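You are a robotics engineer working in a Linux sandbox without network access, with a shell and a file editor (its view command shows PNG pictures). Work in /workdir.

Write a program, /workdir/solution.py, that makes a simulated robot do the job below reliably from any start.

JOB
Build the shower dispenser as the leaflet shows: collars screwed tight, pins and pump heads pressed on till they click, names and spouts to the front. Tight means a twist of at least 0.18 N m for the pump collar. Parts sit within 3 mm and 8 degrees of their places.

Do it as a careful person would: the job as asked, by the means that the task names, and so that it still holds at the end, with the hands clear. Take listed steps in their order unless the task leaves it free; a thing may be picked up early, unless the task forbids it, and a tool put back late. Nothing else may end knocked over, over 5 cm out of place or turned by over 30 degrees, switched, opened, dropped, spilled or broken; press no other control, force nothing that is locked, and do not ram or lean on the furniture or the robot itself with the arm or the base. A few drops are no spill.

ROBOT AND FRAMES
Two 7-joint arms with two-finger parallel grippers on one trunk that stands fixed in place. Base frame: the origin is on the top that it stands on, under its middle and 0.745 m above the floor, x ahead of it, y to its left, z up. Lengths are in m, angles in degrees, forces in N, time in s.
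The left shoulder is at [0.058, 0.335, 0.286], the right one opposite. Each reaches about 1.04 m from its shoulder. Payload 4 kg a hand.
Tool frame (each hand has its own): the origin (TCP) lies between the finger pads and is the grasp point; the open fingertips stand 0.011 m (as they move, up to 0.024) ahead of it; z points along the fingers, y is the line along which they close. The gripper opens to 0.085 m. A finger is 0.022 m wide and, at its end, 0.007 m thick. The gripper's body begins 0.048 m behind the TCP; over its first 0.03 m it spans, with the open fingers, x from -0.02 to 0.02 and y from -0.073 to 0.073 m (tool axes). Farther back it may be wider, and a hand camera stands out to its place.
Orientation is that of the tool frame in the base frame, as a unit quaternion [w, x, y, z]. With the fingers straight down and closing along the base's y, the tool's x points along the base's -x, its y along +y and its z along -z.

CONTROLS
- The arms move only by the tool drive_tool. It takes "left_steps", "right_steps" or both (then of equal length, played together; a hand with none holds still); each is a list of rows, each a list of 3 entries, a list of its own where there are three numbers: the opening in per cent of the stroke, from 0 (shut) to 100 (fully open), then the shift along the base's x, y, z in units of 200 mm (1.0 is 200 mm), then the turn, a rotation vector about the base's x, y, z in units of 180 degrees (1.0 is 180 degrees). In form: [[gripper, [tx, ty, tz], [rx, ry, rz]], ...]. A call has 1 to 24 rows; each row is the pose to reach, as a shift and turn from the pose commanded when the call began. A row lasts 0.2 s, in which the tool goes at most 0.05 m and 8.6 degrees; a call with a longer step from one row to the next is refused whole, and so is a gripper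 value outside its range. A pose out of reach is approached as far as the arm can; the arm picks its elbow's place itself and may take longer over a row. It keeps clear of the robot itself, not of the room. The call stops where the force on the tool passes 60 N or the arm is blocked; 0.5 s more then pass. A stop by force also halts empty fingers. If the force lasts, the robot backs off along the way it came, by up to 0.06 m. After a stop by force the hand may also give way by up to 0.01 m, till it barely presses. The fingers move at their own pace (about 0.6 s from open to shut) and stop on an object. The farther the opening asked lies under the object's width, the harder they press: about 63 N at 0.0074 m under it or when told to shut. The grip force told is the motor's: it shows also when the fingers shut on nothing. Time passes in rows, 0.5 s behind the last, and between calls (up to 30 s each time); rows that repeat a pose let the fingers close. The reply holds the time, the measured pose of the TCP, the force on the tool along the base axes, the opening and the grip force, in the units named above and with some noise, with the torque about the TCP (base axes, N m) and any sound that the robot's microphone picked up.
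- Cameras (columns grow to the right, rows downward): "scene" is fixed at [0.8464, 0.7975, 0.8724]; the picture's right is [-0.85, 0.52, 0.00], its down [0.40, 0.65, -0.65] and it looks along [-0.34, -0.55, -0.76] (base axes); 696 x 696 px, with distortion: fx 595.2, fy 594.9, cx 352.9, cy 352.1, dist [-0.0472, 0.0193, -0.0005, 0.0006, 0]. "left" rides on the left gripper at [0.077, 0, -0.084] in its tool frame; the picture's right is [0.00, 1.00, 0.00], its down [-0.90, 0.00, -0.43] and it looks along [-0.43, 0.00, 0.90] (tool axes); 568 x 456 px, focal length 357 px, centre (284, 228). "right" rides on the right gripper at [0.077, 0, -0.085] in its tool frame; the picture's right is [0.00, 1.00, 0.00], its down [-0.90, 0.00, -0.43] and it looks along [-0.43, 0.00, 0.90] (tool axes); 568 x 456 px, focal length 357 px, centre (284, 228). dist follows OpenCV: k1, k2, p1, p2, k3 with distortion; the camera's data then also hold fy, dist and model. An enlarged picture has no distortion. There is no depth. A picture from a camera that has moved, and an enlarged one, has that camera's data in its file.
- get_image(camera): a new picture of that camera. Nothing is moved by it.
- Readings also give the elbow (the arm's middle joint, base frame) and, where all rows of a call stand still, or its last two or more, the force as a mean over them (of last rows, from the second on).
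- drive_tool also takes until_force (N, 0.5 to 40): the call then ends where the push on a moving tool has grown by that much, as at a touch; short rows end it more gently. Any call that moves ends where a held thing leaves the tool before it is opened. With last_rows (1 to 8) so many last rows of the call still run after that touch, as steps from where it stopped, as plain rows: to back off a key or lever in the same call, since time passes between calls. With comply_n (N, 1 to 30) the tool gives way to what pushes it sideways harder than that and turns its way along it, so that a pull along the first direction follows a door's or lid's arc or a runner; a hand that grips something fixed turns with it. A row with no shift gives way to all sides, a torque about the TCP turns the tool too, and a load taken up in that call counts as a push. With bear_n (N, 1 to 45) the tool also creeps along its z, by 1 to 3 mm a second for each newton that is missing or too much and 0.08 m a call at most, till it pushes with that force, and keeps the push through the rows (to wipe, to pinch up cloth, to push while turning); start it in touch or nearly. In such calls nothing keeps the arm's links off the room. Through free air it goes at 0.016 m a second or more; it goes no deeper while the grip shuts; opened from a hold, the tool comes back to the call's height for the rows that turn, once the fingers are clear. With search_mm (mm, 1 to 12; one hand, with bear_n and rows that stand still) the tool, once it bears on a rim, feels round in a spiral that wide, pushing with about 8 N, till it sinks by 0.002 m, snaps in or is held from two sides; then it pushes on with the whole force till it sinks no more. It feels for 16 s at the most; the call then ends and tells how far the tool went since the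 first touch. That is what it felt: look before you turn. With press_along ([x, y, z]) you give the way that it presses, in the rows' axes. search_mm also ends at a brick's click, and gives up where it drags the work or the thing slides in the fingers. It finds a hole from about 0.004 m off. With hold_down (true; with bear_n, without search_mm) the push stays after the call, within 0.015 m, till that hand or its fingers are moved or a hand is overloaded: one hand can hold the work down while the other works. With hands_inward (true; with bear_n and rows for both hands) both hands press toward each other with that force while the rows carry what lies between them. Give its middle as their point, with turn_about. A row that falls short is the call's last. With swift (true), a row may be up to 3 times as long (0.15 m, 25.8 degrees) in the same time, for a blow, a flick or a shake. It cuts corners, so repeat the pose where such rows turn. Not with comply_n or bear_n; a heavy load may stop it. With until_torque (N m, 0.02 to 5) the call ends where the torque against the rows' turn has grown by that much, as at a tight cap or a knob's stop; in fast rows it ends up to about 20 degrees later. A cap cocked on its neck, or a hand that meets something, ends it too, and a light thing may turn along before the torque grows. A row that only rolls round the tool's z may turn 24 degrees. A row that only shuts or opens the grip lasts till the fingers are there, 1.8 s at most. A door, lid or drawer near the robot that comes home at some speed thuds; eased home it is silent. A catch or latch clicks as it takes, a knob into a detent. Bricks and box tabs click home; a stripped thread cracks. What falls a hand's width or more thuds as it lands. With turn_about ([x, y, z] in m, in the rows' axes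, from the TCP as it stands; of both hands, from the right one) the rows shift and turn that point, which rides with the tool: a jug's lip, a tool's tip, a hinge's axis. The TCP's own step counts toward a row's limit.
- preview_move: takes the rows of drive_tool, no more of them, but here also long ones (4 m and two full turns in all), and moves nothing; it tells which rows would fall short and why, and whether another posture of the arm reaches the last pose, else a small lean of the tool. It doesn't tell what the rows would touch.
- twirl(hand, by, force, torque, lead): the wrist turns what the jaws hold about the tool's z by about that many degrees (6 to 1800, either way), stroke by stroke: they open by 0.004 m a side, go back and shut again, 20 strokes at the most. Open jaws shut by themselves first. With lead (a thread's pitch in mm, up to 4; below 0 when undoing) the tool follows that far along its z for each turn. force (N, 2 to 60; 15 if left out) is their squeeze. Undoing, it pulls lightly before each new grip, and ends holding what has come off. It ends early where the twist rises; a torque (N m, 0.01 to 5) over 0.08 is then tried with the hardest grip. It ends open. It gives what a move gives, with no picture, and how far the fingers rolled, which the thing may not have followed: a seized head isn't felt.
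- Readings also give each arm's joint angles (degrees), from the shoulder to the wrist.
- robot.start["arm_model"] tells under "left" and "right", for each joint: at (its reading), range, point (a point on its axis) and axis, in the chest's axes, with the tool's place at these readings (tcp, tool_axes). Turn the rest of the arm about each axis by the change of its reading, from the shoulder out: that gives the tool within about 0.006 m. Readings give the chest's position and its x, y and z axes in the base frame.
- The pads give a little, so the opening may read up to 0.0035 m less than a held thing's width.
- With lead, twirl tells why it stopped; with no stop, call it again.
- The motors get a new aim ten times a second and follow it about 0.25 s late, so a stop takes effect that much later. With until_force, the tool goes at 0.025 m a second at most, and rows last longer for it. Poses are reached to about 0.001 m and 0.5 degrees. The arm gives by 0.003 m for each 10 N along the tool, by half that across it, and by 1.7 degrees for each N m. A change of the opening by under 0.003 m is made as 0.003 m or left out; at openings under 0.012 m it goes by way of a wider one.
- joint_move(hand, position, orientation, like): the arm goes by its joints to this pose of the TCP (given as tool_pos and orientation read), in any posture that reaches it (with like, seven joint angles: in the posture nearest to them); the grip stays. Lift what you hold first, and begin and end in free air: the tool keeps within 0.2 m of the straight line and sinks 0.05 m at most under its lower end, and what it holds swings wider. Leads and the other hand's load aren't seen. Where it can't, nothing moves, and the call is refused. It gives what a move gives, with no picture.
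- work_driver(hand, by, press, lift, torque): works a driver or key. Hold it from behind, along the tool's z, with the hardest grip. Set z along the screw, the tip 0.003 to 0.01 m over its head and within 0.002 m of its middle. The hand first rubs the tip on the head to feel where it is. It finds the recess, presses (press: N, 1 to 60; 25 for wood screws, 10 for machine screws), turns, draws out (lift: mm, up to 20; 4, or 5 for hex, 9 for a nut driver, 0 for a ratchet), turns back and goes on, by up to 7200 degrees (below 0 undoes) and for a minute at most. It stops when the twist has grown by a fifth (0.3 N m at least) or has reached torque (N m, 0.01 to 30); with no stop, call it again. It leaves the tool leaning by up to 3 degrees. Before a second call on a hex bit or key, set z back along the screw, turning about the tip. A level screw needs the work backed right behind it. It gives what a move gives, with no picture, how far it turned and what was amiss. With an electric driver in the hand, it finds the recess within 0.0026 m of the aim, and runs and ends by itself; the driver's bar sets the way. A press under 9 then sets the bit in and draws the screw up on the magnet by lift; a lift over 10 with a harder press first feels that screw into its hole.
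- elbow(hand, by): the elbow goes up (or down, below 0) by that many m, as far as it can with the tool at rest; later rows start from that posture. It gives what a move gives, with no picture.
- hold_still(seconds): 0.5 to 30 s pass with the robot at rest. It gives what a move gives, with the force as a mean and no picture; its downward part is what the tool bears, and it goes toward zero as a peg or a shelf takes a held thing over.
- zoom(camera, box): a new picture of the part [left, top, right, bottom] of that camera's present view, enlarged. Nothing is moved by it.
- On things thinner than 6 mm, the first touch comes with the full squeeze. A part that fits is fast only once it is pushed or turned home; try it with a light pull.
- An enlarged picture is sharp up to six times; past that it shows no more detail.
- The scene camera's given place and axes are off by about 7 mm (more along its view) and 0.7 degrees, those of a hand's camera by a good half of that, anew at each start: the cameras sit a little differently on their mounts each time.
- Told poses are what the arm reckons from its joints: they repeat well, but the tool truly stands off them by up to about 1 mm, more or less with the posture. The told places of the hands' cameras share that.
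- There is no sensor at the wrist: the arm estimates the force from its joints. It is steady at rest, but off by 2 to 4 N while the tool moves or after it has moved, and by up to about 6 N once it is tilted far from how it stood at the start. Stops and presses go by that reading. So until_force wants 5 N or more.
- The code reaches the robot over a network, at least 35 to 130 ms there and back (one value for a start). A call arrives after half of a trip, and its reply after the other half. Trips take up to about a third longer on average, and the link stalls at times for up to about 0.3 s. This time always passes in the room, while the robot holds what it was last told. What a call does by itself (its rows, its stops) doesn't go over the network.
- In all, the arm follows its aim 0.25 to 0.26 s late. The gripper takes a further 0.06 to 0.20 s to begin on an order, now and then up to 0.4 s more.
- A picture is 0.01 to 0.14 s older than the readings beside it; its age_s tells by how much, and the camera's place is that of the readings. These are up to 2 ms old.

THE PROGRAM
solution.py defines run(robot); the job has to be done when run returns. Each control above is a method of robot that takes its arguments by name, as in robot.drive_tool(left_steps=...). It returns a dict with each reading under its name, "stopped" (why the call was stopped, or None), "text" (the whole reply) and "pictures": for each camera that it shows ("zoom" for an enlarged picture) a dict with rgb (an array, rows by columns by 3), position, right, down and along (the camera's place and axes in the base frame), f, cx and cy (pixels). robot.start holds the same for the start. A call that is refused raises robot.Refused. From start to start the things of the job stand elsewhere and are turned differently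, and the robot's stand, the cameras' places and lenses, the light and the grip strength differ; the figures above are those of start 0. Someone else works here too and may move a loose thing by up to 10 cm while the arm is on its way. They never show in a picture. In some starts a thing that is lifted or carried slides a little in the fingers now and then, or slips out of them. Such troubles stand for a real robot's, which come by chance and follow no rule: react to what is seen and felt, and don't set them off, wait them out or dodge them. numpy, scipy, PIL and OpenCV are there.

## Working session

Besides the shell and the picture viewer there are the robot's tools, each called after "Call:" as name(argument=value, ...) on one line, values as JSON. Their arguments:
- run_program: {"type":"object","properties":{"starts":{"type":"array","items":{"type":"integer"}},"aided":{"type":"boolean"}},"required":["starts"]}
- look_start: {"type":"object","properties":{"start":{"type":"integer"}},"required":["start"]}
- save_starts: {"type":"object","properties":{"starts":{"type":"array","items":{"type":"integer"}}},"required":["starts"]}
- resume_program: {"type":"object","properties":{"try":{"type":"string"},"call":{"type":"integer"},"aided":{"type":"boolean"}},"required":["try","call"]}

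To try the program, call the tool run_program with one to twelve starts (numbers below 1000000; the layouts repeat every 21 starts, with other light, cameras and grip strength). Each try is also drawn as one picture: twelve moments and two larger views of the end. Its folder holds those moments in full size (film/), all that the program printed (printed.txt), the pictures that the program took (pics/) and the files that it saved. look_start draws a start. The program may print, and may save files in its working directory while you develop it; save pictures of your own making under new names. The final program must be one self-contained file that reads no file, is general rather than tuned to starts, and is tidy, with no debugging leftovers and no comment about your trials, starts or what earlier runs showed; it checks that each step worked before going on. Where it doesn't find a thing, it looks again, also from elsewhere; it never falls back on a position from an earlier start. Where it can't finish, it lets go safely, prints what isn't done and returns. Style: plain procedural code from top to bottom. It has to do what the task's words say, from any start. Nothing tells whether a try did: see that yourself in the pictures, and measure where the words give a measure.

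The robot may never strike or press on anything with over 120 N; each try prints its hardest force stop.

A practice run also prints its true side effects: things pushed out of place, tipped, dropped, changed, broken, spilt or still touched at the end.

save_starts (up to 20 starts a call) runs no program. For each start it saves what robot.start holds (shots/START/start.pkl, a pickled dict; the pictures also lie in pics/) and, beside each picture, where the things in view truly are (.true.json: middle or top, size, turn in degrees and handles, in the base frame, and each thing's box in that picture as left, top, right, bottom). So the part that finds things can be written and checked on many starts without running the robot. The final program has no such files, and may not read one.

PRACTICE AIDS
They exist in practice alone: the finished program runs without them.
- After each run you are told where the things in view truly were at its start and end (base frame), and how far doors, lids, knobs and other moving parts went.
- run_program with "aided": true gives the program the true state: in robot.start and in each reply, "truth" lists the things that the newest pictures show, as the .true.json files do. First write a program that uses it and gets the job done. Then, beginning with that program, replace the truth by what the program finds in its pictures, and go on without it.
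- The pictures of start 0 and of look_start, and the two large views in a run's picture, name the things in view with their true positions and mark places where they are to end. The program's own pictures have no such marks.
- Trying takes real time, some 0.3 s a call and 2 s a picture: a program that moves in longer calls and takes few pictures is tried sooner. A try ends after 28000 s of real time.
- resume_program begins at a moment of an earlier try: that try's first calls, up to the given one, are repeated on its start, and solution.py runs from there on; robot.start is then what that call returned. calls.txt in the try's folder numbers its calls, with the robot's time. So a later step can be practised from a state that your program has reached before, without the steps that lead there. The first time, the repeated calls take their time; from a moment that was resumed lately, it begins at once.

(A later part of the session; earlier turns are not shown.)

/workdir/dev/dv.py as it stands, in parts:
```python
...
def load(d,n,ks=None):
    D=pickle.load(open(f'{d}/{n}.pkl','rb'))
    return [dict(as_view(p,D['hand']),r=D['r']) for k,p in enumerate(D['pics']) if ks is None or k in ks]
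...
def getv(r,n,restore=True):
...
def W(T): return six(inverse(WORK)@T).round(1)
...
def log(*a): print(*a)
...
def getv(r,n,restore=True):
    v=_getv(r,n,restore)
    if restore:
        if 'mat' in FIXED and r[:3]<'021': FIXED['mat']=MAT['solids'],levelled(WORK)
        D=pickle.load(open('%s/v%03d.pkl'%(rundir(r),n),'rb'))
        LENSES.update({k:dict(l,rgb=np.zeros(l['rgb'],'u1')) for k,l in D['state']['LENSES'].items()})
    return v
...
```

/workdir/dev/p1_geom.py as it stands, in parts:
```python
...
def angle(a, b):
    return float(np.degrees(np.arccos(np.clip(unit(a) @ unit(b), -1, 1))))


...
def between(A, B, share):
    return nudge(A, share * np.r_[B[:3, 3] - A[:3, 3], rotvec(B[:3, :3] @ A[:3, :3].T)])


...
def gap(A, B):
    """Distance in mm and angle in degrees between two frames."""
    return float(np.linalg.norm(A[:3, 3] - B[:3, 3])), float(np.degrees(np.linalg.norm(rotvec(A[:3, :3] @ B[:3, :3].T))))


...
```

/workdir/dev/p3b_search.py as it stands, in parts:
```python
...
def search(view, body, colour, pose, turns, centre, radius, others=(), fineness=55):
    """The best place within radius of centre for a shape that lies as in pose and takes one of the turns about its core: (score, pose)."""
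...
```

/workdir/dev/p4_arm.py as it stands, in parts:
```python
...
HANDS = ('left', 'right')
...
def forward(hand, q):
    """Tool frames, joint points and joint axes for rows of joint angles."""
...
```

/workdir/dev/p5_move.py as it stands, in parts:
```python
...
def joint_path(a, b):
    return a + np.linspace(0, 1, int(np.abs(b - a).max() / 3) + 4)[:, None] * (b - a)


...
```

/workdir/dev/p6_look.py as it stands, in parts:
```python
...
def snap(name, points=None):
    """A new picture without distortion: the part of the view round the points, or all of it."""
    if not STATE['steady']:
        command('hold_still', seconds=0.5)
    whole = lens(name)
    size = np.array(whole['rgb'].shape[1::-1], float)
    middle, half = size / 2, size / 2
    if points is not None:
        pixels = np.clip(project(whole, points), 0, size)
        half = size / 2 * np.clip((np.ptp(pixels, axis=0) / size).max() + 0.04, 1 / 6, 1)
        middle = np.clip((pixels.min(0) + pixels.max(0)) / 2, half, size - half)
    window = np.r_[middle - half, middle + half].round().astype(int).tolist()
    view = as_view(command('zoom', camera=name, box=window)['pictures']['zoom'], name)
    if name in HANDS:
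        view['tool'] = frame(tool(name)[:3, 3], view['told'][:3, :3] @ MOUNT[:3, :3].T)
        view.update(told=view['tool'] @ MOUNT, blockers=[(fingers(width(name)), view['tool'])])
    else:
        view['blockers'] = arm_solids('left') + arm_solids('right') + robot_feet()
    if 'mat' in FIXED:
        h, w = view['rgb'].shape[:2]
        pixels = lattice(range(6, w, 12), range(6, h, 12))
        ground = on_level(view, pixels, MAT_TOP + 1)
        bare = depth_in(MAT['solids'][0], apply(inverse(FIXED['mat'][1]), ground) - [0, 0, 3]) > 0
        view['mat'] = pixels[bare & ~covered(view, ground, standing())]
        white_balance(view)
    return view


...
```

```bash
cd /workdir && sed -n 507,716p runs/024_start55/log.txt | grep -v -E "snap (left|right|scene)|recognise|choose_goal|look_in_hand" | cut -c1-210 | sed -E 's/  +/ /g; s/([0-9]\.[0-9][0-9])[0-9]+/\1/g' | head -130
```

```text
 549 695.5 ===== pump of the blue bottle
 549 695.5 plan pump of the blue bottle ('left', '2.1', 28.0, 'W[-36.8 338.5 125.4 180. -0. 150.1]', 'W[ 0. 62. 139.4 180. 0. 90. ]', '0.0', False) cpu0.2
 551 699.9 travel left W[-36.8 338.4 195.4 180. -0. 150.1] -> True cpu0.0
 553 701.0 inspected 0.97 way0 W[-37. 338.6 97.4 -0.1 -0. -0.8]
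 553 701.0 inspect pump of the blue bottle left -> True cpu0.1
 554 701.0 plan pump of the blue bottle ('left', '2.0', 28.0, 'W[ -37.1 338.6 125.5 -179.9 0.1 150. ]', 'W[ 0. 62. 139.4 180. 0. 90. ]', '0.0', False) cpu0.2
 557 704.6 last look 0.97 1.0 (0.49, 0.17)
 561 710.3 take pump of the blue bottle leg -> True cpu0.1
 563 712.8 ## joint_move {'stopped': 'stopped (left hand): the held thing left the tool; the commanded pose is now the measured one', 'heard': 'thud', 'stopped (left hand)': 'the held thing left the tool; t
 563 712.8 MOVED joint_move dosing pump [-39. 339. 197.] -> [ 13. 130. 63.] tilt 0 169 yaw 45.0 125.0 in tool [-80. -47. 142.] dist 222
 563 712.8 travel left W[ 0.1 62. 265. 180. 0. 90. ] pump of the blue bottle -> False cpu0.2
 563 712.8 put pump of the blue bottle leg -> False cpu0.2
 564 715.9 MOVED joint_move dosing pump [ 13. 130. 63.] -> [ -5. 148. 54.] tilt 169 146 yaw 125.0 130.0 in tool [-278. 235. 103.] dist 506
 565 719.0 travel left W[-620.9 220.8 417.9 -179.9 0.1 115.3] -> True cpu0.0
 567 720.0 TRUTH unknown dosing pump [ -5. 148. 54.] 130.0 146 off 150
 575 720.0 seek pump of the blue bottle scene arr(28, 3) 0.72 True -> True cpu15.6
 575 720.0 find pump of the blue bottle -> True cpu15.7
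 575 720.0 plan pump of the blue bottle ('left', '11.1', 21.0, 'W[ -3.2 147.4 88.7 179.9 11.6 -43.5]', 'W[ -4.9 -274.2 24.6 180. -49.7 60. ]', '0.0', True) cpu14.6
 579 758.2 travel left W[ 7.1 137.8 157.3 179.9 11.6 -43.5] -> True cpu0.0
 581 759.3 inspected 0.87 way-1 W[ 9.1 134.5 27.6 -179.7 33.3 136.7]
 585 762.6 examined 0.86 0.86 way-1 W[ 9.4 134.1 28.6 -179.7 34. 136.7]
 585 762.6 inspect pump of the blue bottle left -> True cpu1.0
 587 764.4 plan pump of the blue bottle ('left', '11.0', 21.0, 'W[ -3.8 146.9 90. 179.9 11. -43.8]', 'W[ -4.9 -274.2 24.6 180. -49.7 60. ]', '0.0', True) cpu6.0
 590 773.9 last look 0.84 1.0 (0.34, 0.30)
 594 779.4 take pump of the blue bottle leg -> True cpu0.1
 597 787.4 REFUSED joint_move it found no way there; nothing moved
 600 796.5 travel left W[ -4.9 -274.2 64. 180. -49.7 60. ] pump of the blue bottle -> True cpu1.0
 604 800.5 short 1.62
 607 803.7 put pump of the blue bottle leg -> True cpu1.0
 607 803.7 plan pump of the blue bottle ('left', '11.1', 28.0, 'W[ 36.9 -201.8 31.1 180. 25.3 60. ]', 'W[ -9.3 78.2 134.1 -180. -60. -60. ]', '0.0', False) cpu1.3
 612 819.8 travel left W[ 51.9 -175.9 94.4 180. 25.3 60. ] -> True cpu0.9
 614 820.8 inspected 0.92 way1 W[ 27.2 -218.9 10.7 0. 84.6 60. ]
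 618 824.2 examined 0.90 0.90 way1 W[ 27.3 -218.8 10.9 2. 84.6 62. ]
 618 824.2 inspect pump of the blue bottle left -> True cpu0.9
 620 825.9 plan pump of the blue bottle ('left', '10.4', 28.0, 'W[ 40.7 -195.7 27.3 180. 24.6 60. ]', 'W[ -6.9 74. 139.4 -180. -60. -60. ]', '0.0', False) cpu0.8
 623 830.0 last look 0.95 1.0 (0.25, 0.12)
 625 833.2 MOVED drive_tool dosing pump [ 11. -246. 8.] -> [ 12. -248. 8.] tilt 85 86 yaw -68.0 -69.0 in tool [-1. 1. 2.] dist 63
 627 835.1 take pump of the blue bottle leg -> True cpu0.1
 629 844.2 ## joint_move {'stopped': 'stopped (left hand): the held thing left the tool; the commanded pose is now the measured one', 'stopped (left hand)': 'the held thing left the tool; the commanded pose
 629 844.2 MOVED joint_move refill bottle [ 0. -61. 58.] -> [ -3. -62. 60.] tilt 0 4 yaw 45.0 46.0 in tool [-200. 162. 106.] dist 168
 629 844.2 MOVED joint_move name plate [ 30. -62. 27.] -> [ 29. -61. 31.] tilt 0 4 yaw 44.0 45.0 in tool [-223. 117. 122.] dist 194
 629 844.2 MOVED joint_move dosing pump [ 0. 1. 79.] -> [-5. -0. 80.] tilt 0 4 yaw 45.0 63.0 in tool [-258. 143. 108.] dist 138
 629 844.2 MOVED joint_move refill bottle [-0. -0. 58.] -> [-4. -1. 60.] tilt 0 4 yaw 44.0 45.0 in tool [-277. 144. 105.] dist 158
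 629 844.2 MOVED joint_move name plate [29. 0. 27.] -> [29. 1. 31.] tilt 0 3 yaw 45.0 45.0 in tool [-301. 98. 122.] dist 185
 629 844.2 MOVED joint_move dosing pump [ 0. -61. 79.] -> [ -4. -62. 80.] tilt 0 4 yaw 15.0 41.0 in tool [-181. 163. 108.] dist 150
 629 844.2 MOVED joint_move refill bottle [ 0. 63. 58.] -> [-4. 61. 60.] tilt 0 4 yaw 45.0 45.0 in tool [-356. 124. 106.] dist 171
 629 844.2 MOVED joint_move name plate [30. 62. 27.] -> [28. 62. 31.] tilt 0 4 yaw 45.0 45.0 in tool [-378. 79. 122.] dist 197
 629 844.2 MOVED joint_move dosing pump [ 0. -61. 79.] -> [172. -93. 57.] tilt 0 29 yaw 15.0 24.0 in tool [-65. 86. 223.] dist 238
 629 844.2 MOVED joint_move locking bar [ 0. 1. 92.] -> [-6. -0. 93.] tilt 0 4 yaw 45.0 45.0 in tool [-246. 144. 109.] dist 126
 629 844.2 MOVED joint_move drip trough [61. 0. 14.] -> [59. 2. 19.] tilt 0 4 yaw 45.0 45.0 in tool [-308. 52. 141.] dist 201
 629 844.2 MOVED joint_move drip grid [61. 1. 20.] -> [58. 2. 25.] tilt 0 4 yaw 45.0 45.0 in tool [-304. 52. 141.] dist 195
 629 844.2 travel left W[ -6.4 73.5 264.8 -180. -60. -60. ] pump of the blue bottle -> False cpu0.4
 629 844.2 put pump of the blue bottle leg -> False cpu0.4
 630 847.5 MOVED joint_move dosing pump [172. -93. 57.] -> [ 185. -126. 11.] tilt 29 92 yaw 24.0 -32.0 in tool [-15. 469. 228.] dist 646
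 631 850.8 travel left W[-620.9 220.8 417.9 -179.9 0.1 115.3] -> True cpu0.0
 633 851.8 TRUTH unknown dosing pump [ 185. -126. 11.] -32.0 92 off 207
 638 851.8 seek pump of the blue bottle scene arr(28, 3) 0.72 True -> True cpu7.0
 638 851.8 find pump of the blue bottle -> True cpu7.1
 638 851.8 plan pump of the blue bottle ('right', '12.9', 28.0, 'W[ 199.9 -178.1 31. 179.9 25.2 -74.2]', 'W[ 16.2 52.7 134.1 -180. -60. 150. ]', '0.0', False) cpu1.3
 641 867.6 travel right W[ 208.1 -206.7 94.3 179.9 25.2 -74.2] -> True cpu0.0
 643 868.7 inspected 0.80 way1 W[ 193.2 -157. 10.5 -1.7 88. -76.8]
 647 871.9 examined 0.86 0.86 way1 W[ 193. -156.4 11.2 177.2 88.8 102. ]
 647 871.9 inspect pump of the blue bottle right -> True cpu1.0
 649 873.7 plan pump of the blue bottle ('right', '12.8', 28.0, 'W[ 198.5 -177.1 29.8 179.9 46.1 -75.3]', 'W[-16.6 52.4 132.5 180. -45. 30. ]', '0.0', False) cpu1.6
 650 877.0 travel right W[ 211.4 -225.9 78.3 179.9 46.1 -75.3] -> True cpu0.0
 652 878.1 inspected 0.93 way1 W[ 193.2 -155.2 11.2 -178.4 88.6 106.4]
 656 881.4 examined 0.88 0.88 way1 W[ 193.6 -156.8 11.7 -177.3 88.3 107.5]
 656 881.4 inspect pump of the blue bottle right -> True cpu1.0
 658 883.3 plan pump of the blue bottle ('right', '13.1', 28.0, 'W[ 199.2 -177.9 30.2 -179.9 -46.7 104.7]', 'W[ 16.6 52.4 132.5 180. 45. -30. ]', '0.0', False) cpu1.8
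 662 898.6 travel right W[ 212.2 -227.1 78.3 -179.9 -46.7 104.7] -> True cpu0.0
 664 899.6 inspected 0.80 way1 W[ 194. -158. 11.7 -178.8 88.5 105.9]
 668 902.8 examined 0.85 0.85 way1 W[ 194. -157.7 10.4 165.6 89.2 90.4]
 668 902.8 inspect pump of the blue bottle right -> True cpu9.4
 670 913.1 plan pump of the blue bottle ('right', '12.5', 28.0, 'W[ 199.6 -178.7 30.2 -179.9 -45.4 104.8]', 'W[ -16.6 52.4 132.5 -180. 45. -150. ]', '0.0', False) cpu1.2
 673 917.5 last look 0.86 1.0 (0.46, 0.13)
 677 922.6 take pump of the blue bottle leg -> True cpu0.1
 679 923.8 REFUSED joint_move it found no way there; nothing moved
 682 932.0 travel right W[ -16. 52.9 258.6 -180. 45. -150. ] pump of the blue bottle -> True cpu0.2
 685 933.1 base [0. 0. 0. 0. 0. 0.]
 687 940.2 MOVED drive_tool refill bottle [ -3. -62. 60.] -> [ -1. -62. 61.] tilt 4 2 yaw 46.0 46.0 in tool [-69. -0. -64.] dist 141
 687 940.2 MOVED drive_tool dosing pump [-5. -0. 80.] -> [-3. 1. 81.] tilt 4 2 yaw 63.0 62.0 in tool [-68. 1. -64.] dist 81
 687 940.2 MOVED drive_tool refill bottle [-4. -1. 60.] -> [-2. 1. 61.] tilt 4 2 yaw 45.0 45.0 in tool [-68. 1. -64.] dist 98
 687 940.2 MOVED drive_tool dosing pump [ -4. -62. 80.] -> [ -2. -60. 82.] tilt 4 2 yaw 41.0 41.0 in tool [-70. 1. -65.] dist 129
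 687 940.2 MOVED drive_tool refill bottle [-4. 61. 60.] -> [-1. 63. 60.] tilt 4 1 yaw 45.0 45.0 in tool [-69. -0. -63.] dist 85
 687 940.2 MOVED drive_tool dosing pump [-5. -0. 80.] -> [-1. 63. 86.] tilt 4 1 yaw 63.0 117.0 in tool [-95. 53. -45.] dist 60
 687 940.2 MOVED drive_tool locking bar [-6. -0. 93.] -> [-2. 1. 94.] tilt 4 1 yaw 45.0 45.0 in tool [-69. -1. -63.] dist 73
 688 941.2 short 3.36
 689 943.0 MOVED drive_tool refill bottle [ -1. -62. 62.] -> [ -3. -62. 60.] tilt 2 4 yaw 46.0 45.0 in tool [3. 0. 1.] dist 139
 689 943.0 MOVED drive_tool dosing pump [-2. 2. 81.] -> [-6. -0. 80.] tilt 2 4 yaw 62.0 62.0 in tool [ 3. -0. -1.] dist 79
 689 943.0 MOVED drive_tool refill bottle [-2. 1. 61.] -> [-4. -1. 60.] tilt 2 4 yaw 45.0 45.0 in tool [ 2. -1. 0.] dist 95
 689 943.0 MOVED drive_tool dosing pump [ -1. -60. 82.] -> [ -5. -62. 80.] tilt 2 4 yaw 41.0 41.0 in tool [ 4. 1. -0.] dist 129
 689 943.0 MOVED drive_tool dosing pump [ 0. 63. 81.] -> [-3. 61. 81.] tilt 1 2 yaw 117.0 104.0 in tool [ 2. 0. -1.] dist 59
 689 943.0 MOVED drive_tool locking bar [-2. 1. 95.] -> [-4. -0. 93.] tilt 1 3 yaw 45.0 45.0 in tool [3. 0. 1.] dist 70
 690 943.9 MOVED drive_tool dosing pump [-3. 61. 81.] -> [-5. 61. 80.] tilt 2 4 yaw 104.0 109.0 in tool [ 1. 1. 17.] dist 75
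 691 944.9 put pump of the blue bottle leg -> True cpu0.4
 697 948.2 base [-2.1 1.5 -0.3 -0.1 -0. 0.7]
 697 948.2 measured W[ -4.3 59.3 114. -0.2 -3.6 0.1] 0.93
 697 948.2 done pump of the blue bottle W[ -4.3 59.3 114. -0.2 -3.6 0. ]
 697 948.2 ===== collar of the green bottle
 697 948.2 plan collar of the green bottle ('left', '4.1', 45.0, 'W[ 34.1 254. 27.6 -180. 0. 29.3]', 'W[ 0. -62. 122.4 -180. 0. 90. ]', '0.0', False) cpu0.6
 700 956.3 travel right W[ 296.6 -698.3 417.6 180. 0.1 -25.4] -> True cpu0.0
 703 962.4 travel left W[ 34.2 254. 97.6 -180. 0. 29.3] -> True cpu0.0
 705 963.5 inspected 0.90 way0 W[ 33.7 255.1 0.2 0. 0. 0.2]
 705 963.5 inspect collar of the green bottle left -> True cpu0.1
 706 963.5 plan collar of the green bottle ('left', '2.6', 45.0, 'W[ 33.7 255.1 27.6 -180. 0. 30. ]', 'W[ 0. -62. 122.4 180. 0. -0. ]', '0.0', False) cpu0.2
 709 967.3 last look 0.91 1.0 (0.42, 0.27)
 713 972.9 take collar of the green bottle leg -> True cpu0.1
 715 976.3 travel left W[ -0.1 -62. 197.8 180. 0. -0. ] collar of the green bottle -> True cpu0.2
 718 977.3 base [-0.3 -2.2 -1.4 0.1 0.2 0. ]
 720 980.6 ## drive_tool {'stopped': 'stopped in row 4 (left hand): the force on the tool changed by as much as was asked; the commanded pose now li'} [0.0, -0.4, 2.1] 0.02 51.9
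 721 983.6 ## drive_tool {'stopped': 'stopped in row 2 (left hand): it sank and bears again, or is held from two sides; the commanded pose is now th', 'the left tool went since the first touch': [-0.00, 0
 721 983.6 feel_round left -> None cpu0.0
 721 983.6 short 36.89
 723 985.5 travel left W[ -0.5 -59.7 199.3 180. -0.6 -0. ] collar of the green bottle -> True cpu0.0
 726 986.6 base [-0. 0.1 1.1 -0. -0.1 0. ]
 728 989.9 ## drive_tool {'stopped': 'stopped in row 4 (left hand): the force on the tool changed by as much as was asked; the commanded pose now li'} [0.2, -0.8, 0.0] 0.02 52.4
 729 992.9 ## drive_tool {'stopped': 'stopped in row 2 (left hand): it sank and bears again, or is held from two sides; the commanded pose is now th', 'the left tool went since the first touch': [-0.00, -
 729 992.9 feel_round left -> None cpu0.0
 729 992.9 short 37.56
 731 994.8 travel left W[ -0.2 -59.9 198.2 -179.9 -0.8 -0. ] collar of the green bottle -> True cpu0.0
 734 995.8 base [ 0.3 -0.5 -0. -0. 0.1 0.1]
 736 999.6 ## drive_tool {'stopped': 'stopped in row 6 (left hand): the force on the tool changed by as much as was asked; the commanded pose now li'} [-1.6, -0.2, 0.1] 0.02 51.4
 737 1003.6 ## drive_tool {'stopped': 'stopped in row 2 (left hand): it sank and bears again, or is held from two sides; the commanded pose is now th', 'the left tool went since the first touch': [-0.00, 0
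 737 1003.6 feel_round left -> None cpu0.0
```

```bash
cd /workdir && awk '/^62[789] /{p=1} /^630 /{p=0} p' runs/024_start55/texts.txt | grep -v -E "^right|chest" | cut -c1-330; cat dev/x0.py | head -80
```

```text
627 drive_tool {} time_s: 835.1
left_tool_pos: [0.3453, -0.1137, 0.0639]
left_orientation: [0.025, 0.97, 0.124, -0.21]
left_ft_force: [-1.9, -1.7, -2.4]
left_moment: [-0.07, 0.06, 0.04]
left_gripper_width: 0.0119
left_gripper_force: 35.2
left_joint angles: [51.3, 52.8, 11.8, 76.1, -31.9, 69.4, -41.4]
left_elbow: [0.274, 0.071, 0.5389]
left joints allow a turn about the tool's z of: [280.0, -150.0]
628 drive_tool {} time_s: 836.8
left_tool_pos: [0.3453, -0.1141, 0.1454]
left_orientation: [0.026, 0.97, 0.124, -0.21]
left_ft_force: [-0.6, -0.9, -1.7]
left_moment: [0.03, 0.11, 0.04]
left_gripper_width: 0.0119
left_gripper_force: 35.9
left_joint angles: [52.4, 46.5, 14.1, 72.5, -30.8, 78.8, -45.2]
left_elbow: [0.2511, 0.091, 0.5738]
left joints allow a turn about the tool's z of: [280.0, -150.0]
629 joint_move {'hand': 'left', 'position': [0.5036923476130422, 0.10899282557821494, 0.27701465749878396], 'orientation': [np.float64(-0.39688556475654685), np.float64(-0.5251043283275001), np.float64(0.6889741653178806), np.float64(-0.3034170271822789)], 'like': [-4.270216659862197, 38.30685148101419, 0.03465877704391867, 87.6
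left_tool_pos: [0.4664, 0.0363, 0.228]
left_orientation: [0.206, 0.723, -0.614, 0.24]
left_ft_force: [0.3, -0.5, -2.4]
left_moment: [-0.29, 0.15, 0.18]
left_gripper_width: 0.0041
left_gripper_force: 0.1
left_joint angles: [16.2, 21.3, 0.1, 108.9, -50.6, 44.8, 100.3]
left_elbow: [0.2081, 0.2929, 0.678]
stopped (left hand): the held thing left the tool; the commanded pose is now the measured one
import pickle as _pk,time as _tm,sys as _sys,traceback as _tb
import warnings;warnings.filterwarnings('ignore')
np.set_printoptions(precision=2,suppress=True,linewidth=170)
_LOG=open('log.txt','w');_TXT=open('texts.txt','w');_N=dict(calls=0,pic=0,depth=0)
def six(T): return np.r_[T[:3,3],Rotation.from_matrix(T[:3,:3]).as_euler('xyz',degrees=True)]
def log(*a): print('%4d %6.1f'%(_N['calls'],STATE['reply']['time_s']),' '*_N['depth'],*a,file=_LOG,flush=True)
def _s(v):
    if isinstance(v,dict) and 'by_holder' in v: return 'way%d'%([i for k in KINDS.values() for i,w in enumerate(k['rests']) if w is v]+[-1])[0]
    if isinstance(v,dict) and 'across' in v: return 'leg'
    if isinstance(v,dict): return v.get('name') or ('{'+','.join('%s:%s'%(k,_s(x)) for k,x in v.items() if k not in('body','holder','solids'))+'}' if 'P' not in v else 'body')
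    if isinstance(v,np.ndarray) and v.shape==(4,4): return 'W'+str(six(inverse(WORK)@v).round(1))
    if isinstance(v,np.ndarray) and v.size>12: return 'arr%s'%(v.shape,)
    if isinstance(v,list) and len(v)>5: return 'list'
    if isinstance(v,(tuple,list)): return '('+','.join(_s(x) for x in v[:6])+')'
    if isinstance(v,float): return '%.2f'%v
    return str(v)
def _trace(name):
    f=globals()[name]
    def g(*a,**k):
        t=_tm.process_time();_N['depth']+=1
        try: r=f(*a,**k)
        finally: _N['depth']-=1
        log(name,' '.join(_s(x) for x in a),'->',_s(r),'cpu%.1f'%(_tm.process_time()-t));return r
    globals()[name]=g
_command=command
def _track(old,new,name):
    h=STATE['busy'];Tn=tool(h);To=_N.get('tool',Tn);_N['tool']=Tn;w=width(h)
    for t in new:
        c=np.array(t['centre'])*1000;same=[o for o in old if o['name']==t['name']]
        if not same or any(np.linalg.norm(np.array(o['centre'])*1000-c)<1.8 and abs(o['tilt']-t['tilt'])<3 for o in same): continue
        gone=[o for o in same if not any(n['name']==t['name'] and np.linalg.norm(np.array(o['centre'])-n['centre'])<.0018 and abs(o['tilt']-n['tilt'])<3 for n in new)]
        if not gone: continue
        o=min(gone,key=lambda o:np.linalg.norm(np.array(o['centre'])*1000-c));b=np.array(o['centre'])*1000
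        rel=apply(inverse(Tn),c)-apply(inverse(To),b)
        if np.linalg.norm(rel)<2 and np.linalg.norm(Tn[:3,3]-c)<100: continue
        if name=='zoom' and np.linalg.norm(b-c)>110: continue
        log('MOVED',name,t['name'],apply(inverse(WORK),b).round(),'->',apply(inverse(WORK),c).round(),'tilt',o['tilt'],t['tilt'],'yaw',o['yaw'],t['yaw'],'in tool',rel.round(),'dist %.0f'%np.linalg.norm(Tn[:3,3]-c))
def command(name,**k):
    _N['calls']+=1
    try: r=_command(name,**k)
    except STATE['robot'].Refused as e: log('REFUSED',name,e);raise
    extra={a:b for a,b in r.items() if not a.startswith(('left_','right_','chest')) and a not in('text','pictures','time_s','truth') and b}
    h=STATE['busy']
    if name not in('zoom',): print(_N['calls'],name,{a:b for a,b in k.items() if 'steps' not in a},r['text'],file=_TXT,flush=True)
    extra={a:(b[:110] if isinstance(b,str) else b) for a,b in extra.items() if 'joints allow' not in a and 'so far' not in a and not a.startswith('stopped in')}
    if extra and name!='zoom': log('##',name,extra,r[h+'_ft_force'],r[h+'_gripper_width'],r[h+'_gripper_force'])
    if r.get('truth'): _track(_N.get('truth') or [],r['truth'],name);_N['truth']=r['truth']
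    return r
_snap=snap
def snap(*a):
    v=_snap(*a);_N['pic']+=1;v['id']=_N['pic']
    _pk.dump(dict(view={k:x for k,x in v.items() if k not in('soft','rgb','like')},jpg=cv2.imencode('.jpg',v['rgb'],[1,96,cv2.IMWRITE_JPEG_SAMPLING_FACTOR,cv2.IMWRITE_JPEG_SAMPLING_FACTOR_444])[1],call=_N['calls'],truth=_N.get('truth'),state=_state(),reply={k:x for k,x in STATE['reply'].items() if k!='pictures'}),open('v%03d.pkl'%v['id'],'wb'))
    log('snap',v['name'],'#%d'%v['id'],'f%.0f'%v['f']);return v
def _state():
    return dict(CASTS={k:list(c) for k,c in CASTS.items()},EYES=dict(EYES),FIXED=dict(FIXED),WORK=WORK.copy(),ARMS={h:dict(a) for h,a in ARMS.items()},busy=STATE['busy'],LENSES={n:dict(l,rgb=l['rgb'].shape,soft=None) for n,l in LENSES.items()},parts=[dict({k:x for k,x in p.items() if k not in KINDS[p['kind']] and k not in('rest','onto')},rest=None if p['rest'] is None else [i for i,w in enumerate(p['rests']) if w is p['rest']]) for p in PARTS])
_N['truth']=None
def _parts():
    for p in PARTS: log(p['name'],_s(p['pose']),[i for i,w in enumerate(p['rests']) if w is p['rest']],p['done'])

def restore(robot,blob):
    import base64,zlib
    s=_pk.loads(zlib.decompress(base64.b64decode(blob)))
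    CASTS.update(s.get('CASTS',{}));EYES.update(s['EYES']);FIXED.update(s['FIXED']);WORK[:]=s['WORK'];set_base(WORK.copy());ARMS.update(s['ARMS']);STATE.update(robot=robot,reply=robot.start,busy=s['busy'],steady=False,clicks=0,bumps=0,give_up=_tm.process_time()+900)
    LENSES.update({n:dict(l,rgb=np.zeros(l['rgb'],'u1')) for n,l in s['LENSES'].items()});_N['calls']=s['call']
    PARTS[:]=kit();PARTS.extend(new_part('tube','tube','wood') for _ in s['parts'][len(PARTS):])
    for p,q in zip(PARTS,s['parts']): p.update({k:x for k,x in q.items() if k!='place'},rest=None if q['rest'] is None else p['rests'][q['rest'][0]] if q['rest'] else p['anyhow'])
def P(name): return [p for p in PARTS if p['name'].startswith(name)][0]
def feel(h,tag=''):
    r=STATE['reply'];log('feel',tag,six(inverse(WORK)@tool(h))[:3],'aim',six(inverse(WORK)@ARMS[h]['aim'])[:3],r[h+'_ft_force'],r[h+'_moment'],r[h+'_gripper_width'],r[h+'_gripper_force'])
for _n in 'calibrate travel look_from find_workplace recognise recognise_anyhow seek survey inspect find take put look_in_hand choose_goal feel_round push_home press tighten come_upright make_room get_ready'.split(): _trace(_n)
_plan=plan
def plan(p,e=None):
    t=_tm.process_time();l=_plan(p,e)
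    log('plan',p['name'],l and (l['hand'],'%.1f'%l['cost'],l['opening'],_s(p['pose']@l['G']),_s(l['goal']['pose']@l['G']),'%.1f'%l['height'],bool(l['goal']['way'])),'cpu%.1f'%(_tm.process_time()-t));return l
_sb=sight_base
def sight_base(*a):
    W=WORK.copy();_sb(*a);log('base',six(inverse(W)@WORK).round(1))
_fp=fit_part
def fit_part(p):
    if p is PARTS[0]: log(six(WORK),six(EYES['left']),six(EYES['right']));_parts()
```

```bash
cd /workdir && grep "^629 " runs/024_start55/texts.txt | cut -c250-520; grep -n "snap left" runs/024_start55/log.txt | awk -F'#' '$0~/ 62[0-9] /{print}' ; cat dev/jm.py | head -50
```

```text
2789)], 'like': [-4.270216659862197, 38.30685148101419, 0.03465877704391867, 87.60098067650625, -54.78516059052145, 86.63697811520862, 130.2412896209281]} time_s: 844.2
574: 620  825.9  snap left #174 f357
576: 623  830.0   snap left #175 f684
exec(open('/workdir/dev/dv.py').read())
import re,ast
rows=[]
for d in sorted(glob.glob('/workdir/runs/02[0-2]_*')):
    r=d.split('/')[-1]
    try: getv(r,12)
    except Exception as e: print(r,e);continue
    txt=open(d+'/texts.txt').read()
    blocks=re.split(r'\n(?=\d+ [a-z_]+ \{)',txt)
    prev=None
    for b in blocks:
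        m=re.match(r'(\d+) (\w+) (\{.*?\}) time_s: ([\d.]+)',b,re.S)
        if not m: continue
        q={h:np.array(ast.literal_eval(re.search(h+r'_joint angles: (\[.*?\])',b)[1])) for h in HANDS}
        t=float(m[4])
        if m[2]=='joint_move' and prev:
            a=eval(m[3]);h=a['hand'];q0=prev[0][h];q1=np.array(a['like'])
            path=q0+np.linspace(0,1,40)[:,None]*(q1-q0);p=forward(h,path)[0][:,:3,3]
            u=p[-1]-p[0];s=np.clip((p-p[0])@u/max(u@u,1e-9),0,1);dev=np.linalg.norm(p-p[0]-s[:,None]*u,axis=1).max()
            sink=min(p[0,2],p[-1,2])-p[:,2].min()
            rows.append((r,int(m[1]),h,dev,sink,np.abs(q1-q0).max(),t-prev[1],np.abs(q[h]-q1).max(),int(m[1])-prev[2],'stopped (' in b))
        prev=(q,t,int(m[1]))
print(len(rows))
A=np.array([x[3:9] for x in rows])
for x in rows:
    if x[3]>170 or x[4]>35 or x[7]>5 or x[9]: print(x[0],x[1],x[2],'dev %.0f sink %.0f dq %.0f dt %.1f end %.1f'%x[3:8],x[8],x[9])
pickle.dump(rows,open('/tmp/jm.pkl','wb'))
```

```bash
cd /workdir && cat > /tmp/t.py <<'EOF'
exec(open('/workdir/dev/dv.py').read())
getv('024_start55',175)
a=np.array([52.4, 46.5, 14.1, 72.5, -30.8, 78.8, -45.2]);b=np.array([-4.27,38.3,0.03,87.6,-54.79,86.64,130.24]);s=np.array([16.2, 21.3, 0.1, 108.9, -50.6, 44.8, 100.3])
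for k in np.linspace(0,1,11):
    q=a+k*(b-a);T=forward('left',q)[0][0];print('%.1f'%k,q.round(0),W(T))
print('stop',W(forward('left',s)[0][0]))
A,B=forward('left',a)[0][0],forward('left',b)[0][0]
S=forward('left',s)[0][0]
for k in np.linspace(0.5,1,6): print('%.1f'%k,W(between(A,B,k)),gap(between(A,B,k),S))
print(gap(A,B))
places=forward('left',joint_path(a,b))[0][:,:3,3]
print('bow',np.linalg.norm(places - np.linspace(places[0], places[-1], len(places)), axis=1).max(), places[:,2].min()-places[[0,-1],2].min())
EOF
python /tmp/t.py
```

```text
0.0 [ 52.  46.  14.  72. -31.  79. -45.] [  40.4 -196.8  134.  -179.9   24.6   59.9]
0.1 [ 47.  46.  13.  74. -33.  80. -28.] [  39.5 -169.5  142.7  170.2   26.6   45.7]
0.2 [ 41.  45.  11.  76. -36.  80. -10.] [  38.  -142.5  152.6  159.3   24.8   31.5]
0.3 [ 35.  44.  10.  77. -38.  81.   7.] [  35.8 -115.8  163.6  149.5   19.1   18.9]
0.4 [ 30.  43.   8.  79. -40.  82.  25.] [ 33.  -89.2 175.7 142.1  10.2   8.7]
0.5 [ 24.  42.   7.  80. -43.  83.  43.] [ 29.3 -62.6 188.6 137.4  -1.1   0.7]
0.6 [ 18.  42.   6.  82. -45.  84.  60.] [ 24.7 -35.7 202.5 135.5 -13.9  -6.1]
0.7 [ 13.  41.   4.  83. -48.  84.  78.] [ 19.   -8.7 217.1 136.8 -27.5 -12.8]
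0.8 [  7.  40.   3.  85. -50.  85.  95.] [ 12.   18.5 232.5 142.5 -40.9 -21.4]
0.9 [  1.  39.   1.  86. -52.  86. 113.] [  3.6  45.9 248.4 155.4 -52.8 -35.6]
1.0 [ -4.  38.   0.  88. -55.  87. 130.] [  -6.4   73.4  264.9 -180.   -60.   -60. ]
stop [ 18.9  -4.7 215.6 179.6 -36.9 -35.4]
0.5 [ 17.  -61.7 199.4 153.8 -16.    7.7] (59.295608046104284, 43.66415276054772)
0.6 [ 12.3 -34.7 212.5 153.2 -25.8  -1.6] (30.859561904174907, 31.778856880002472)
0.7 [  7.6  -7.6 225.6 154.5 -35.7 -11.7] (15.352017407541862, 21.975338348230842)
0.8 [  2.9  19.4 238.7 158.4 -45.1 -23.7] (36.960583954380766, 18.04627169549891)
0.9 [ -1.7  46.4 251.8 166.3 -53.5 -39.1] (65.90533775210987, 23.19844577116185)
1.0 [  -6.4   73.4  264.9 -180.   -60.   -60. ] (95.74952100347043, 33.472306219449386)
(303.8937684622287, 136.53351484980055)
bow 16.429642103386225 0.0
```

```bash
cd /workdir && cat > dev/jm2.py <<'EOF'
exec(open('/workdir/dev/dv.py').read())
import re,ast
rows=[]
for d in sorted(glob.glob('/workdir/runs/02[34]_*')):
    r=d.split('/')[-1]
    try: getv(r,12)
    except Exception as e: print(r,e);continue
    txt=open(d+'/texts.txt').read();lg=open(d+'/log.txt').read()
    blocks=re.split(r'\n(?=\d+ [a-z_]+ \{)',txt)
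    prev=None
    for b in blocks:
        m=re.match(r'(\d+) (\w+) (\{.*?\}) time_s: ([\d.]+)',b,re.S)
        if not m: continue
        q={h:np.array(ast.literal_eval(re.search(h+r'_joint angles: (\[.*?\])',b)[1])) for h in HANDS}
        t=float(m[4])
        if m[2]=='joint_move' and prev:
            a=eval(m[3]);h=a['hand'];q0=prev[0][h];q1=np.array(a['like'])
            Ts=forward(h,q0+np.linspace(0,1,40)[:,None]*(q1-q0))[0];p=Ts[:,:3,3]
            L=np.linalg.norm(np.diff(p,axis=0),axis=1).sum();A=sum(gap(a_,b_)[1] for a_,b_ in zip(Ts,Ts[1:]))
            force=float(re.search(h+r'_gripper_force: (.*)',prev[3])[1])
            rows.append(dict(run=r,call=int(m[1]),hand=h,q0=q0,q1=q1,dt=t-prev[1],L=L,A=A,dq=np.abs(q1-q0).max(),skip=int(m[1])-prev[2],stopped='stopped (' in b,force=force,end=q[h],prev=prev[4],tail=b.strip().split('\n')[-1]))
        prev=(q,t,int(m[1]),b,m[2])
pickle.dump(rows,open('/tmp/jm.pkl','wb'))
print(len(rows))
import collections
print(collections.Counter(re.sub(r'[-\d.]+','#',x['tail'])[:120] for x in rows))
ok=[x for x in rows if x['skip']==1 and x['prev']!='hold_still' and not x['stopped']]
for x in sorted(ok,key=lambda x:x['dq'])[::len(ok)//45]: print('dq %.0f L %.0f A %.0f dt %.1f f %.0f'%(x['dq'],x['L'],x['A'],x['dt'],x['force']),np.abs(x['q1']-x['q0']).argmax())
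EOF
python dev/jm2.py
```

```text
1533
Counter({'chest axes: [[#, #, #], [#, #, #], [#, #, #]]': 1465, 'stops so far: #, the hardest at # N': 61, 'stopped (left hand): the held thing left the tool; the commanded pose is now the measured one': 7})
dq 10 L 19 A 9 dt 2.2 f 0 6
dq 16 L 183 A 30 dt 1.6 f 53 0
dq 19 L 178 A 30 dt 1.9 f 0 0
dq 21 L 178 A 30 dt 1.7 f 40 0
dq 22 L 187 A 30 dt 1.7 f 0 0
dq 24 L 115 A 0 dt 1.8 f 0 3
dq 25 L 199 A 0 dt 1.9 f 0 0
dq 26 L 265 A 0 dt 2.1 f 44 6
dq 27 L 341 A 33 dt 2.1 f 32 2
dq 27 L 257 A 1 dt 2.1 f 0 6
dq 28 L 378 A 70 dt 2.2 f 17 0
dq 29 L 266 A 1 dt 2.2 f 45 0
dq 30 L 265 A 0 dt 2.2 f 58 0
dq 30 L 264 A 0 dt 2.3 f 40 0
dq 31 L 357 A 59 dt 2.4 f 0 6
dq 32 L 336 A 0 dt 2.3 f 42 6
dq 33 L 203 A 16 dt 2.4 f 0 6
dq 33 L 303 A 30 dt 2.4 f 0 0
dq 34 L 381 A 60 dt 2.4 f 0 2
dq 34 L 567 A 35 dt 2.5 f 0 0
dq 35 L 374 A 0 dt 2.7 f 0 6
dq 36 L 531 A 88 dt 3.0 f 0 2
dq 37 L 313 A 0 dt 2.7 f 50 6
dq 38 L 348 A 0 dt 2.7 f 0 0
dq 39 L 318 A 1 dt 2.8 f 0 0
dq 40 L 667 A 72 dt 2.8 f 0 0
dq 41 L 473 A 102 dt 3.4 f 0 0
dq 42 L 367 A 63 dt 2.7 f 20 4
dq 43 L 340 A 80 dt 2.7 f 0 0
dq 44 L 422 A 60 dt 3.0 f 0 0
dq 45 L 299 A 1 dt 3.0 f 0 3
dq 47 L 453 A 0 dt 3.2 f 38 6
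dq 47 L 548 A 80 dt 2.9 f 0 0
dq 49 L 320 A 0 dt 3.0 f 53 3
dq 51 L 309 A 70 dt 3.4 f 31 4
dq 53 L 443 A 80 dt 3.3 f 0 0
dq 56 L 602 A 17 dt 3.6 f 0 6
dq 59 L 132 A 99 dt 3.8 f 0 4
dq 62 L 610 A 132 dt 4.0 f 36 0
dq 66 L 486 A 12 dt 3.9 f 0 0
dq 67 L 579 A 13 dt 3.7 f 0 0
dq 70 L 313 A 30 dt 4.0 f 0 3
dq 77 L 21 A 90 dt 4.6 f 0 6
dq 88 L 320 A 102 dt 5.1 f 0 4
dq 133 L 567 A 243 dt 7.5 f 0 6
dq 157 L 36 A 181 dt 8.7 f 0 6
```

```bash
cd /workdir && cat > /tmp/t.py <<'EOF'
exec(open('/workdir/dev/dv.py').read())
rows=pickle.load(open('/tmp/jm.pkl','rb'))
ok=[x for x in rows if x['skip']==1 and not x['stopped']]
e=np.array([x['dt']-0.75-x['dq']*0.05 for x in ok]);print(len(ok),np.percentile(e,[1,10,50,90,95,99]))
for x,d in zip(ok,e):
    if d>0.9 and (x['force']>10 or x['prev']=='drive_tool'): print(x['run'],x['call'],x['hand'],'dq %.0f L %.0f A %.0f dt %.1f extra %.1f f %.0f'%(x['dq'],x['L'],x['A'],x['dt'],d,x['force']),x['prev'],x['q0'].round(0),x['q1'].round(0))
print()
for x in rows:
    if x['stopped']:
        d=x['q1']-x['q0'];k=(x['end']-x['q0'])@d/(d@d);print(x['run'],x['call'],'k %.2f off %.1f'%(k,np.abs(x['end']-x['q0']-k*d).max()),'dq %.0f'%x['dq'])
EOF
python /tmp/t.py | cut -c1-200 | head -70
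```

```text
1330 [-0.41 -0.25 -0.01  0.2   0.58  0.92]
023_start22 167 right dq 183 L 61 A 180 dt 11.2 extra 1.3 f 50 drive_tool [-10.  45. -19. 102. -50.  43. 127.] [-15.  41. -18. 102. -45.  50. -55.]
023_start22 412 right dq 63 L 338 A 80 dt 6.5 extra 2.6 f 29 drive_tool [-34.  30.  -4. 121. 112. -66. -32.] [ -0.  36. -10.  95.  49.  -8. -79.]
023_start22 413 right dq 63 L 514 A 98 dt 5.7 extra 1.8 f 29 joint_move [ -1.  36. -11.  95.  49.  -8. -78.] [  33.   43.  -16.   69.  -14.   49. -126.]
023_start23 179 left dq 49 L 446 A 19 dt 4.1 extra 0.9 f 0 drive_tool [-12.   4.  64.  82.  -4.  96.   6.] [ 19.  19.  32.  82.  -2.  79. -42.]
023_start23 456 left dq 188 L 334 A 182 dt 11.8 extra 1.6 f 30 drive_tool [ 45.  28.  -1. 106. -56.  57. -58.] [ -2.  41. -17.  83. -26.  84. 130.]
023_start35 233 right dq 143 L 430 A 189 dt 9.6 extra 1.7 f 23 drive_tool [-22.  26.   1. 109. -50.  66. -49.] [ 20.  37. -16.  91. -49.  38.  94.]
023_start40 513 right dq 80 L 196 A 111 dt 7.3 extra 2.6 f 34 drive_tool [ 10.  72.  -3.  47. -63.  70. 112.] [ 18.  55. -21.  70. -95.  18.  33.]
024_start42 260 right dq 69 L 353 A 84 dt 5.9 extra 1.7 f 25 drive_tool [-35.  26.  -8. 132. 111. -62. -26.] [  7.  34.  -3. 101.  42.  -7. -75.]
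024_start42 261 right dq 68 L 555 A 96 dt 5.6 extra 1.4 f 26 joint_move [  7.  34.  -4. 101.  42.  -7. -74.] [  49.   41.    1.   70.  -27.   49. -124.]
024_start43 266 right dq 63 L 339 A 80 dt 6.4 extra 2.5 f 27 drive_tool [-34.  30.  -4. 122. 112. -66. -32.] [ -0.  36. -10.  95.  49.  -9. -79.]
024_start43 267 right dq 61 L 515 A 98 dt 5.7 extra 1.9 f 28 joint_move [ -1.  36. -11.  96.  47.  -8. -76.] [  34.   43.  -16.   69.  -14.   49. -126.]
024_start47 225 left dq 95 L 314 A 172 dt 6.6 extra 1.1 f 22 drive_tool [ 71.  52. -43.  91.  42.  54.  26.] [ 91.  38.  37.  74. -23.  75. -69.]
024_start55 596 left dq 85 L 580 A 93 dt 6.1 extra 1.1 f 50 drive_tool [23. 37. -3. 72. 12. 77. 61.] [ 49.  41. -18.  78. -52.  -8.  51.]
024_start55 609 left dq 10 L 19 A 9 dt 2.2 extra 0.9 f 0 drive_tool [  83.   60.  -28.   84. -115.  -88.   27.] [  84.   59.  -23.   85. -119.  -85.   37.]

023_start23 113 k 0.23 off 1.0 dq 29
023_start23 171 k 0.78 off 2.6 dq 48
023_start23 434 k 0.97 off 2.5 dq 129
024_start55 563 k 0.40 off 0.7 dq 32
024_start55 629 k 0.82 off 40.4 dq 175
024_start58 160 k 0.77 off 0.2 dq 60
024_start58 512 k 0.83 off 2.9 dq 65
```

```bash
cd /workdir && cat > /tmp/t.py <<'EOF'
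exec(open('/workdir/dev/dv.py').read())
rows=pickle.load(open('/tmp/jm.pkl','rb'))
last=None;out=[]
for x in rows:
    if x['force']<10 or (x['stopped'] and x['call']!=629): continue
    if x['run']!=last: getv(x['run'],12);last=x['run']
    Ts=forward(x['hand'],x['q0']+np.linspace(0,1,41)[:,None]*(x['q1']-x['q0']))[0]
    up0=Ts[0][2,:3];up1=Ts[-1][2,:3]   # world up in tool frame
    ups=Ts[:,2,:3]
    a0=np.array([angle(u,up0) for u in ups]);a1=np.array([angle(u,up1) for u in ups]);tot=angle(up0,up1)
    sl=max(gap(T,between(Ts[0],Ts[-1],k))[1] for T,k in zip(Ts,np.linspace(0,1,41)))
    out.append((x['dt']-0.75-x['dq']*.05,x['run'],x['call'],x['skip'],tot,a0.max(),a1.max(),(a0+a1).max()-tot,np.degrees(np.arcsin(np.abs(ups[:,1]).max())),sl,np.minimum(a0,a1).max()))
print(len(out))
for o in sorted(out,key=lambda o:-o[7])[:48]: print('extra %5.1f %s %d skip%d  tot %.0f a0 %.0f a1 %.0f excess %.0f roll %.0f slerp %.0f min %.0f'%o)
EOF
python /tmp/t.py; grep -c REFUSED runs/02[34]_*/log.txt | tr '\n' ' '
```

```text
597
extra  -2.1 024_start55 629 skip1  tot 84 a0 84 a1 87 excess 32 roll 43 slerp 24 min 56
extra   1.6 023_start23 456 skip1  tot 90 a0 90 a1 90 excess 30 roll 45 slerp 179 min 60
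extra   1.3 023_start22 167 skip1  tot 90 a0 90 a1 90 excess 30 roll 45 slerp 180 min 60
extra   0.3 023_start27 291 skip1  tot 90 a0 90 a1 90 excess 30 roll 45 slerp 10 min 60
extra   0.2 023_start41 297 skip1  tot 90 a0 90 a1 90 excess 30 roll 45 slerp 10 min 60
extra   1.1 024_start47 225 skip1  tot 0 a0 13 a1 14 excess 27 roll 11 slerp 14 min 13
extra   1.7 023_start35 233 skip1  tot 90 a0 90 a1 90 excess 26 roll 41 slerp 179 min 58
extra  -0.4 024_start58 266 skip1  tot 0 a0 5 a1 6 excess 11 roll 6 slerp 6 min 5
extra   1.9 024_start43 267 skip1  tot 80 a0 80 a1 80 excess 7 roll 43 slerp 11 min 43
extra   1.8 023_start22 413 skip1  tot 79 a0 79 a1 79 excess 7 roll 43 slerp 11 min 43
extra   1.4 024_start42 261 skip1  tot 76 a0 76 a1 76 excess 7 roll 39 slerp 12 min 41
extra   0.0 023_start22 215 skip1  tot 44 a0 45 a1 44 excess 7 roll 44 slerp 13 min 25
extra   0.1 023_start23 208 skip1  tot 10 a0 12 a1 10 excess 6 roll 6 slerp 180 min 7
extra  -0.0 024_start55 260 skip1  tot 46 a0 46 a1 46 excess 6 roll 46 slerp 8 min 25
extra   0.1 024_start42 538 skip1  tot 0 a0 3 a1 3 excess 6 roll 3 slerp 3 min 3
extra   1.1 024_start55 596 skip1  tot 77 a0 77 a1 77 excess 6 roll 10 slerp 16 min 40
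extra   0.1 023_start40 542 skip1  tot 34 a0 36 a1 34 excess 5 roll 4 slerp 14 min 17
extra   0.1 023_start22 214 skip1  tot 93 a0 93 a1 93 excess 5 roll 54 slerp 11 min 49
extra   0.1 024_start45 512 skip1  tot 60 a0 60 a1 60 excess 5 roll 13 slerp 13 min 32
extra   2.6 023_start40 513 skip1  tot 79 a0 79 a1 79 excess 4 roll 67 slerp 5 min 41
extra   0.2 024_start58 235 skip2  tot 75 a0 75 a1 75 excess 4 roll 47 slerp 5 min 39
extra  -0.0 023_start29 783 skip1  tot 63 a0 63 a1 63 excess 4 roll 30 slerp 9 min 34
extra   0.1 024_start43 453 skip1  tot 29 a0 29 a1 29 excess 4 roll 8 slerp 8 min 17
extra   0.1 023_start28 489 skip1  tot 60 a0 60 a1 60 excess 4 roll 11 slerp 12 min 31
extra  -0.0 024_start58 564 skip1  tot 34 a0 34 a1 34 excess 4 roll 32 slerp 11 min 18
extra  -0.1 023_start24 425 skip1  tot 60 a0 60 a1 60 excess 4 roll 11 slerp 12 min 31
extra  -0.2 024_start57 472 skip1  tot 61 a0 61 a1 61 excess 3 roll 11 slerp 12 min 32
extra   0.1 024_start55 261 skip1  tot 84 a0 84 a1 84 excess 3 roll 50 slerp 8 min 43
extra  -0.1 023_start29 784 skip1  tot 71 a0 71 a1 71 excess 3 roll 34 slerp 10 min 37
extra   0.1 023_start23 249 skip1  tot 62 a0 62 a1 62 excess 3 roll 47 slerp 4 min 32
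extra   1.6 024_start55 598 skip2  tot 15 a0 15 a1 15 excess 3 roll 24 slerp 4 min 9
extra   0.0 024_start46 496 skip1  tot 60 a0 60 a1 60 excess 3 roll 10 slerp 11 min 31
extra   0.4 023_start23 248 skip2  tot 60 a0 60 a1 60 excess 3 roll 47 slerp 4 min 31
extra   0.1 023_start28 720 skip1  tot 0 a0 2 a1 2 excess 3 roll 1 slerp 1 min 2
extra  -0.2 023_start24 553 skip1  tot 0 a0 2 a1 1 excess 3 roll 1 slerp 1 min 1
extra   0.1 024_start55 469 skip1  tot 45 a0 45 a1 45 excess 3 roll 8 slerp 9 min 24
extra   0.1 023_start28 591 skip1  tot 45 a0 45 a1 45 excess 3 roll 8 slerp 8 min 23
extra   0.1 023_start29 258 skip1  tot 0 a0 1 a1 1 excess 3 roll 1 slerp 179 min 1
extra   0.1 024_start59 445 skip1  tot 45 a0 45 a1 45 excess 3 roll 8 slerp 8 min 23
extra   0.1 023_start22 780 skip1  tot 0 a0 1 a1 1 excess 3 roll 1 slerp 1 min 1
extra  -0.2 024_start45 645 skip1  tot 0 a0 1 a1 1 excess 3 roll 1 slerp 1 min 1
extra   0.6 024_start45 487 skip1  tot 85 a0 85 a1 85 excess 3 roll 60 slerp 13 min 44
extra   0.1 024_start58 205 skip1  tot 9 a0 9 a1 9 excess 3 roll 4 slerp 2 min 5
extra  -0.3 024_start58 926 skip1  tot 0 a0 1 a1 1 excess 3 roll 0 slerp 1 min 1
extra   0.7 024_start55 1003 skip3  tot 0 a0 1 a1 1 excess 2 roll 0 slerp 1 min 1
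extra  -0.0 024_start58 236 skip1  tot 47 a0 47 a1 47 excess 2 roll 43 slerp 7 min 24
extra   0.2 023_start23 173 skip1  tot 9 a0 9 a1 9 excess 2 roll 7 slerp 2 min 5
extra  -0.2 024_start55 1031 skip1  tot 0 a0 1 a1 1 excess 2 roll 1 slerp 1 min 1
runs/023_start22/log.txt:0 runs/023_start23/log.txt:1 runs/023_start24/log.txt:1 runs/023_start27/log.txt:0 runs/023_start28/log.txt:2 runs/023_start29/log.txt:0 runs/023_start31/log.txt:0 runs/023_start32/log.txt:0 runs/023_start35/log.txt:0 runs/023_start39/log.txt:0 runs/023_start40/log.txt:2 runs/023_start41/log.txt:0 runs/024_start42/log.txt:0 runs/024_start43/log.txt:0 runs/024_start44/log.txt:0 runs/024_start45/log.txt:2 runs/024_start46/log.txt:0 runs/024_start47/log.txt:0 runs/024_start54/log.txt:0 runs/024_start55/log.txt:2 runs/024_start57/log.txt:0 runs/024_start58/log.txt:3 runs/024_start59/log.txt:0 
```

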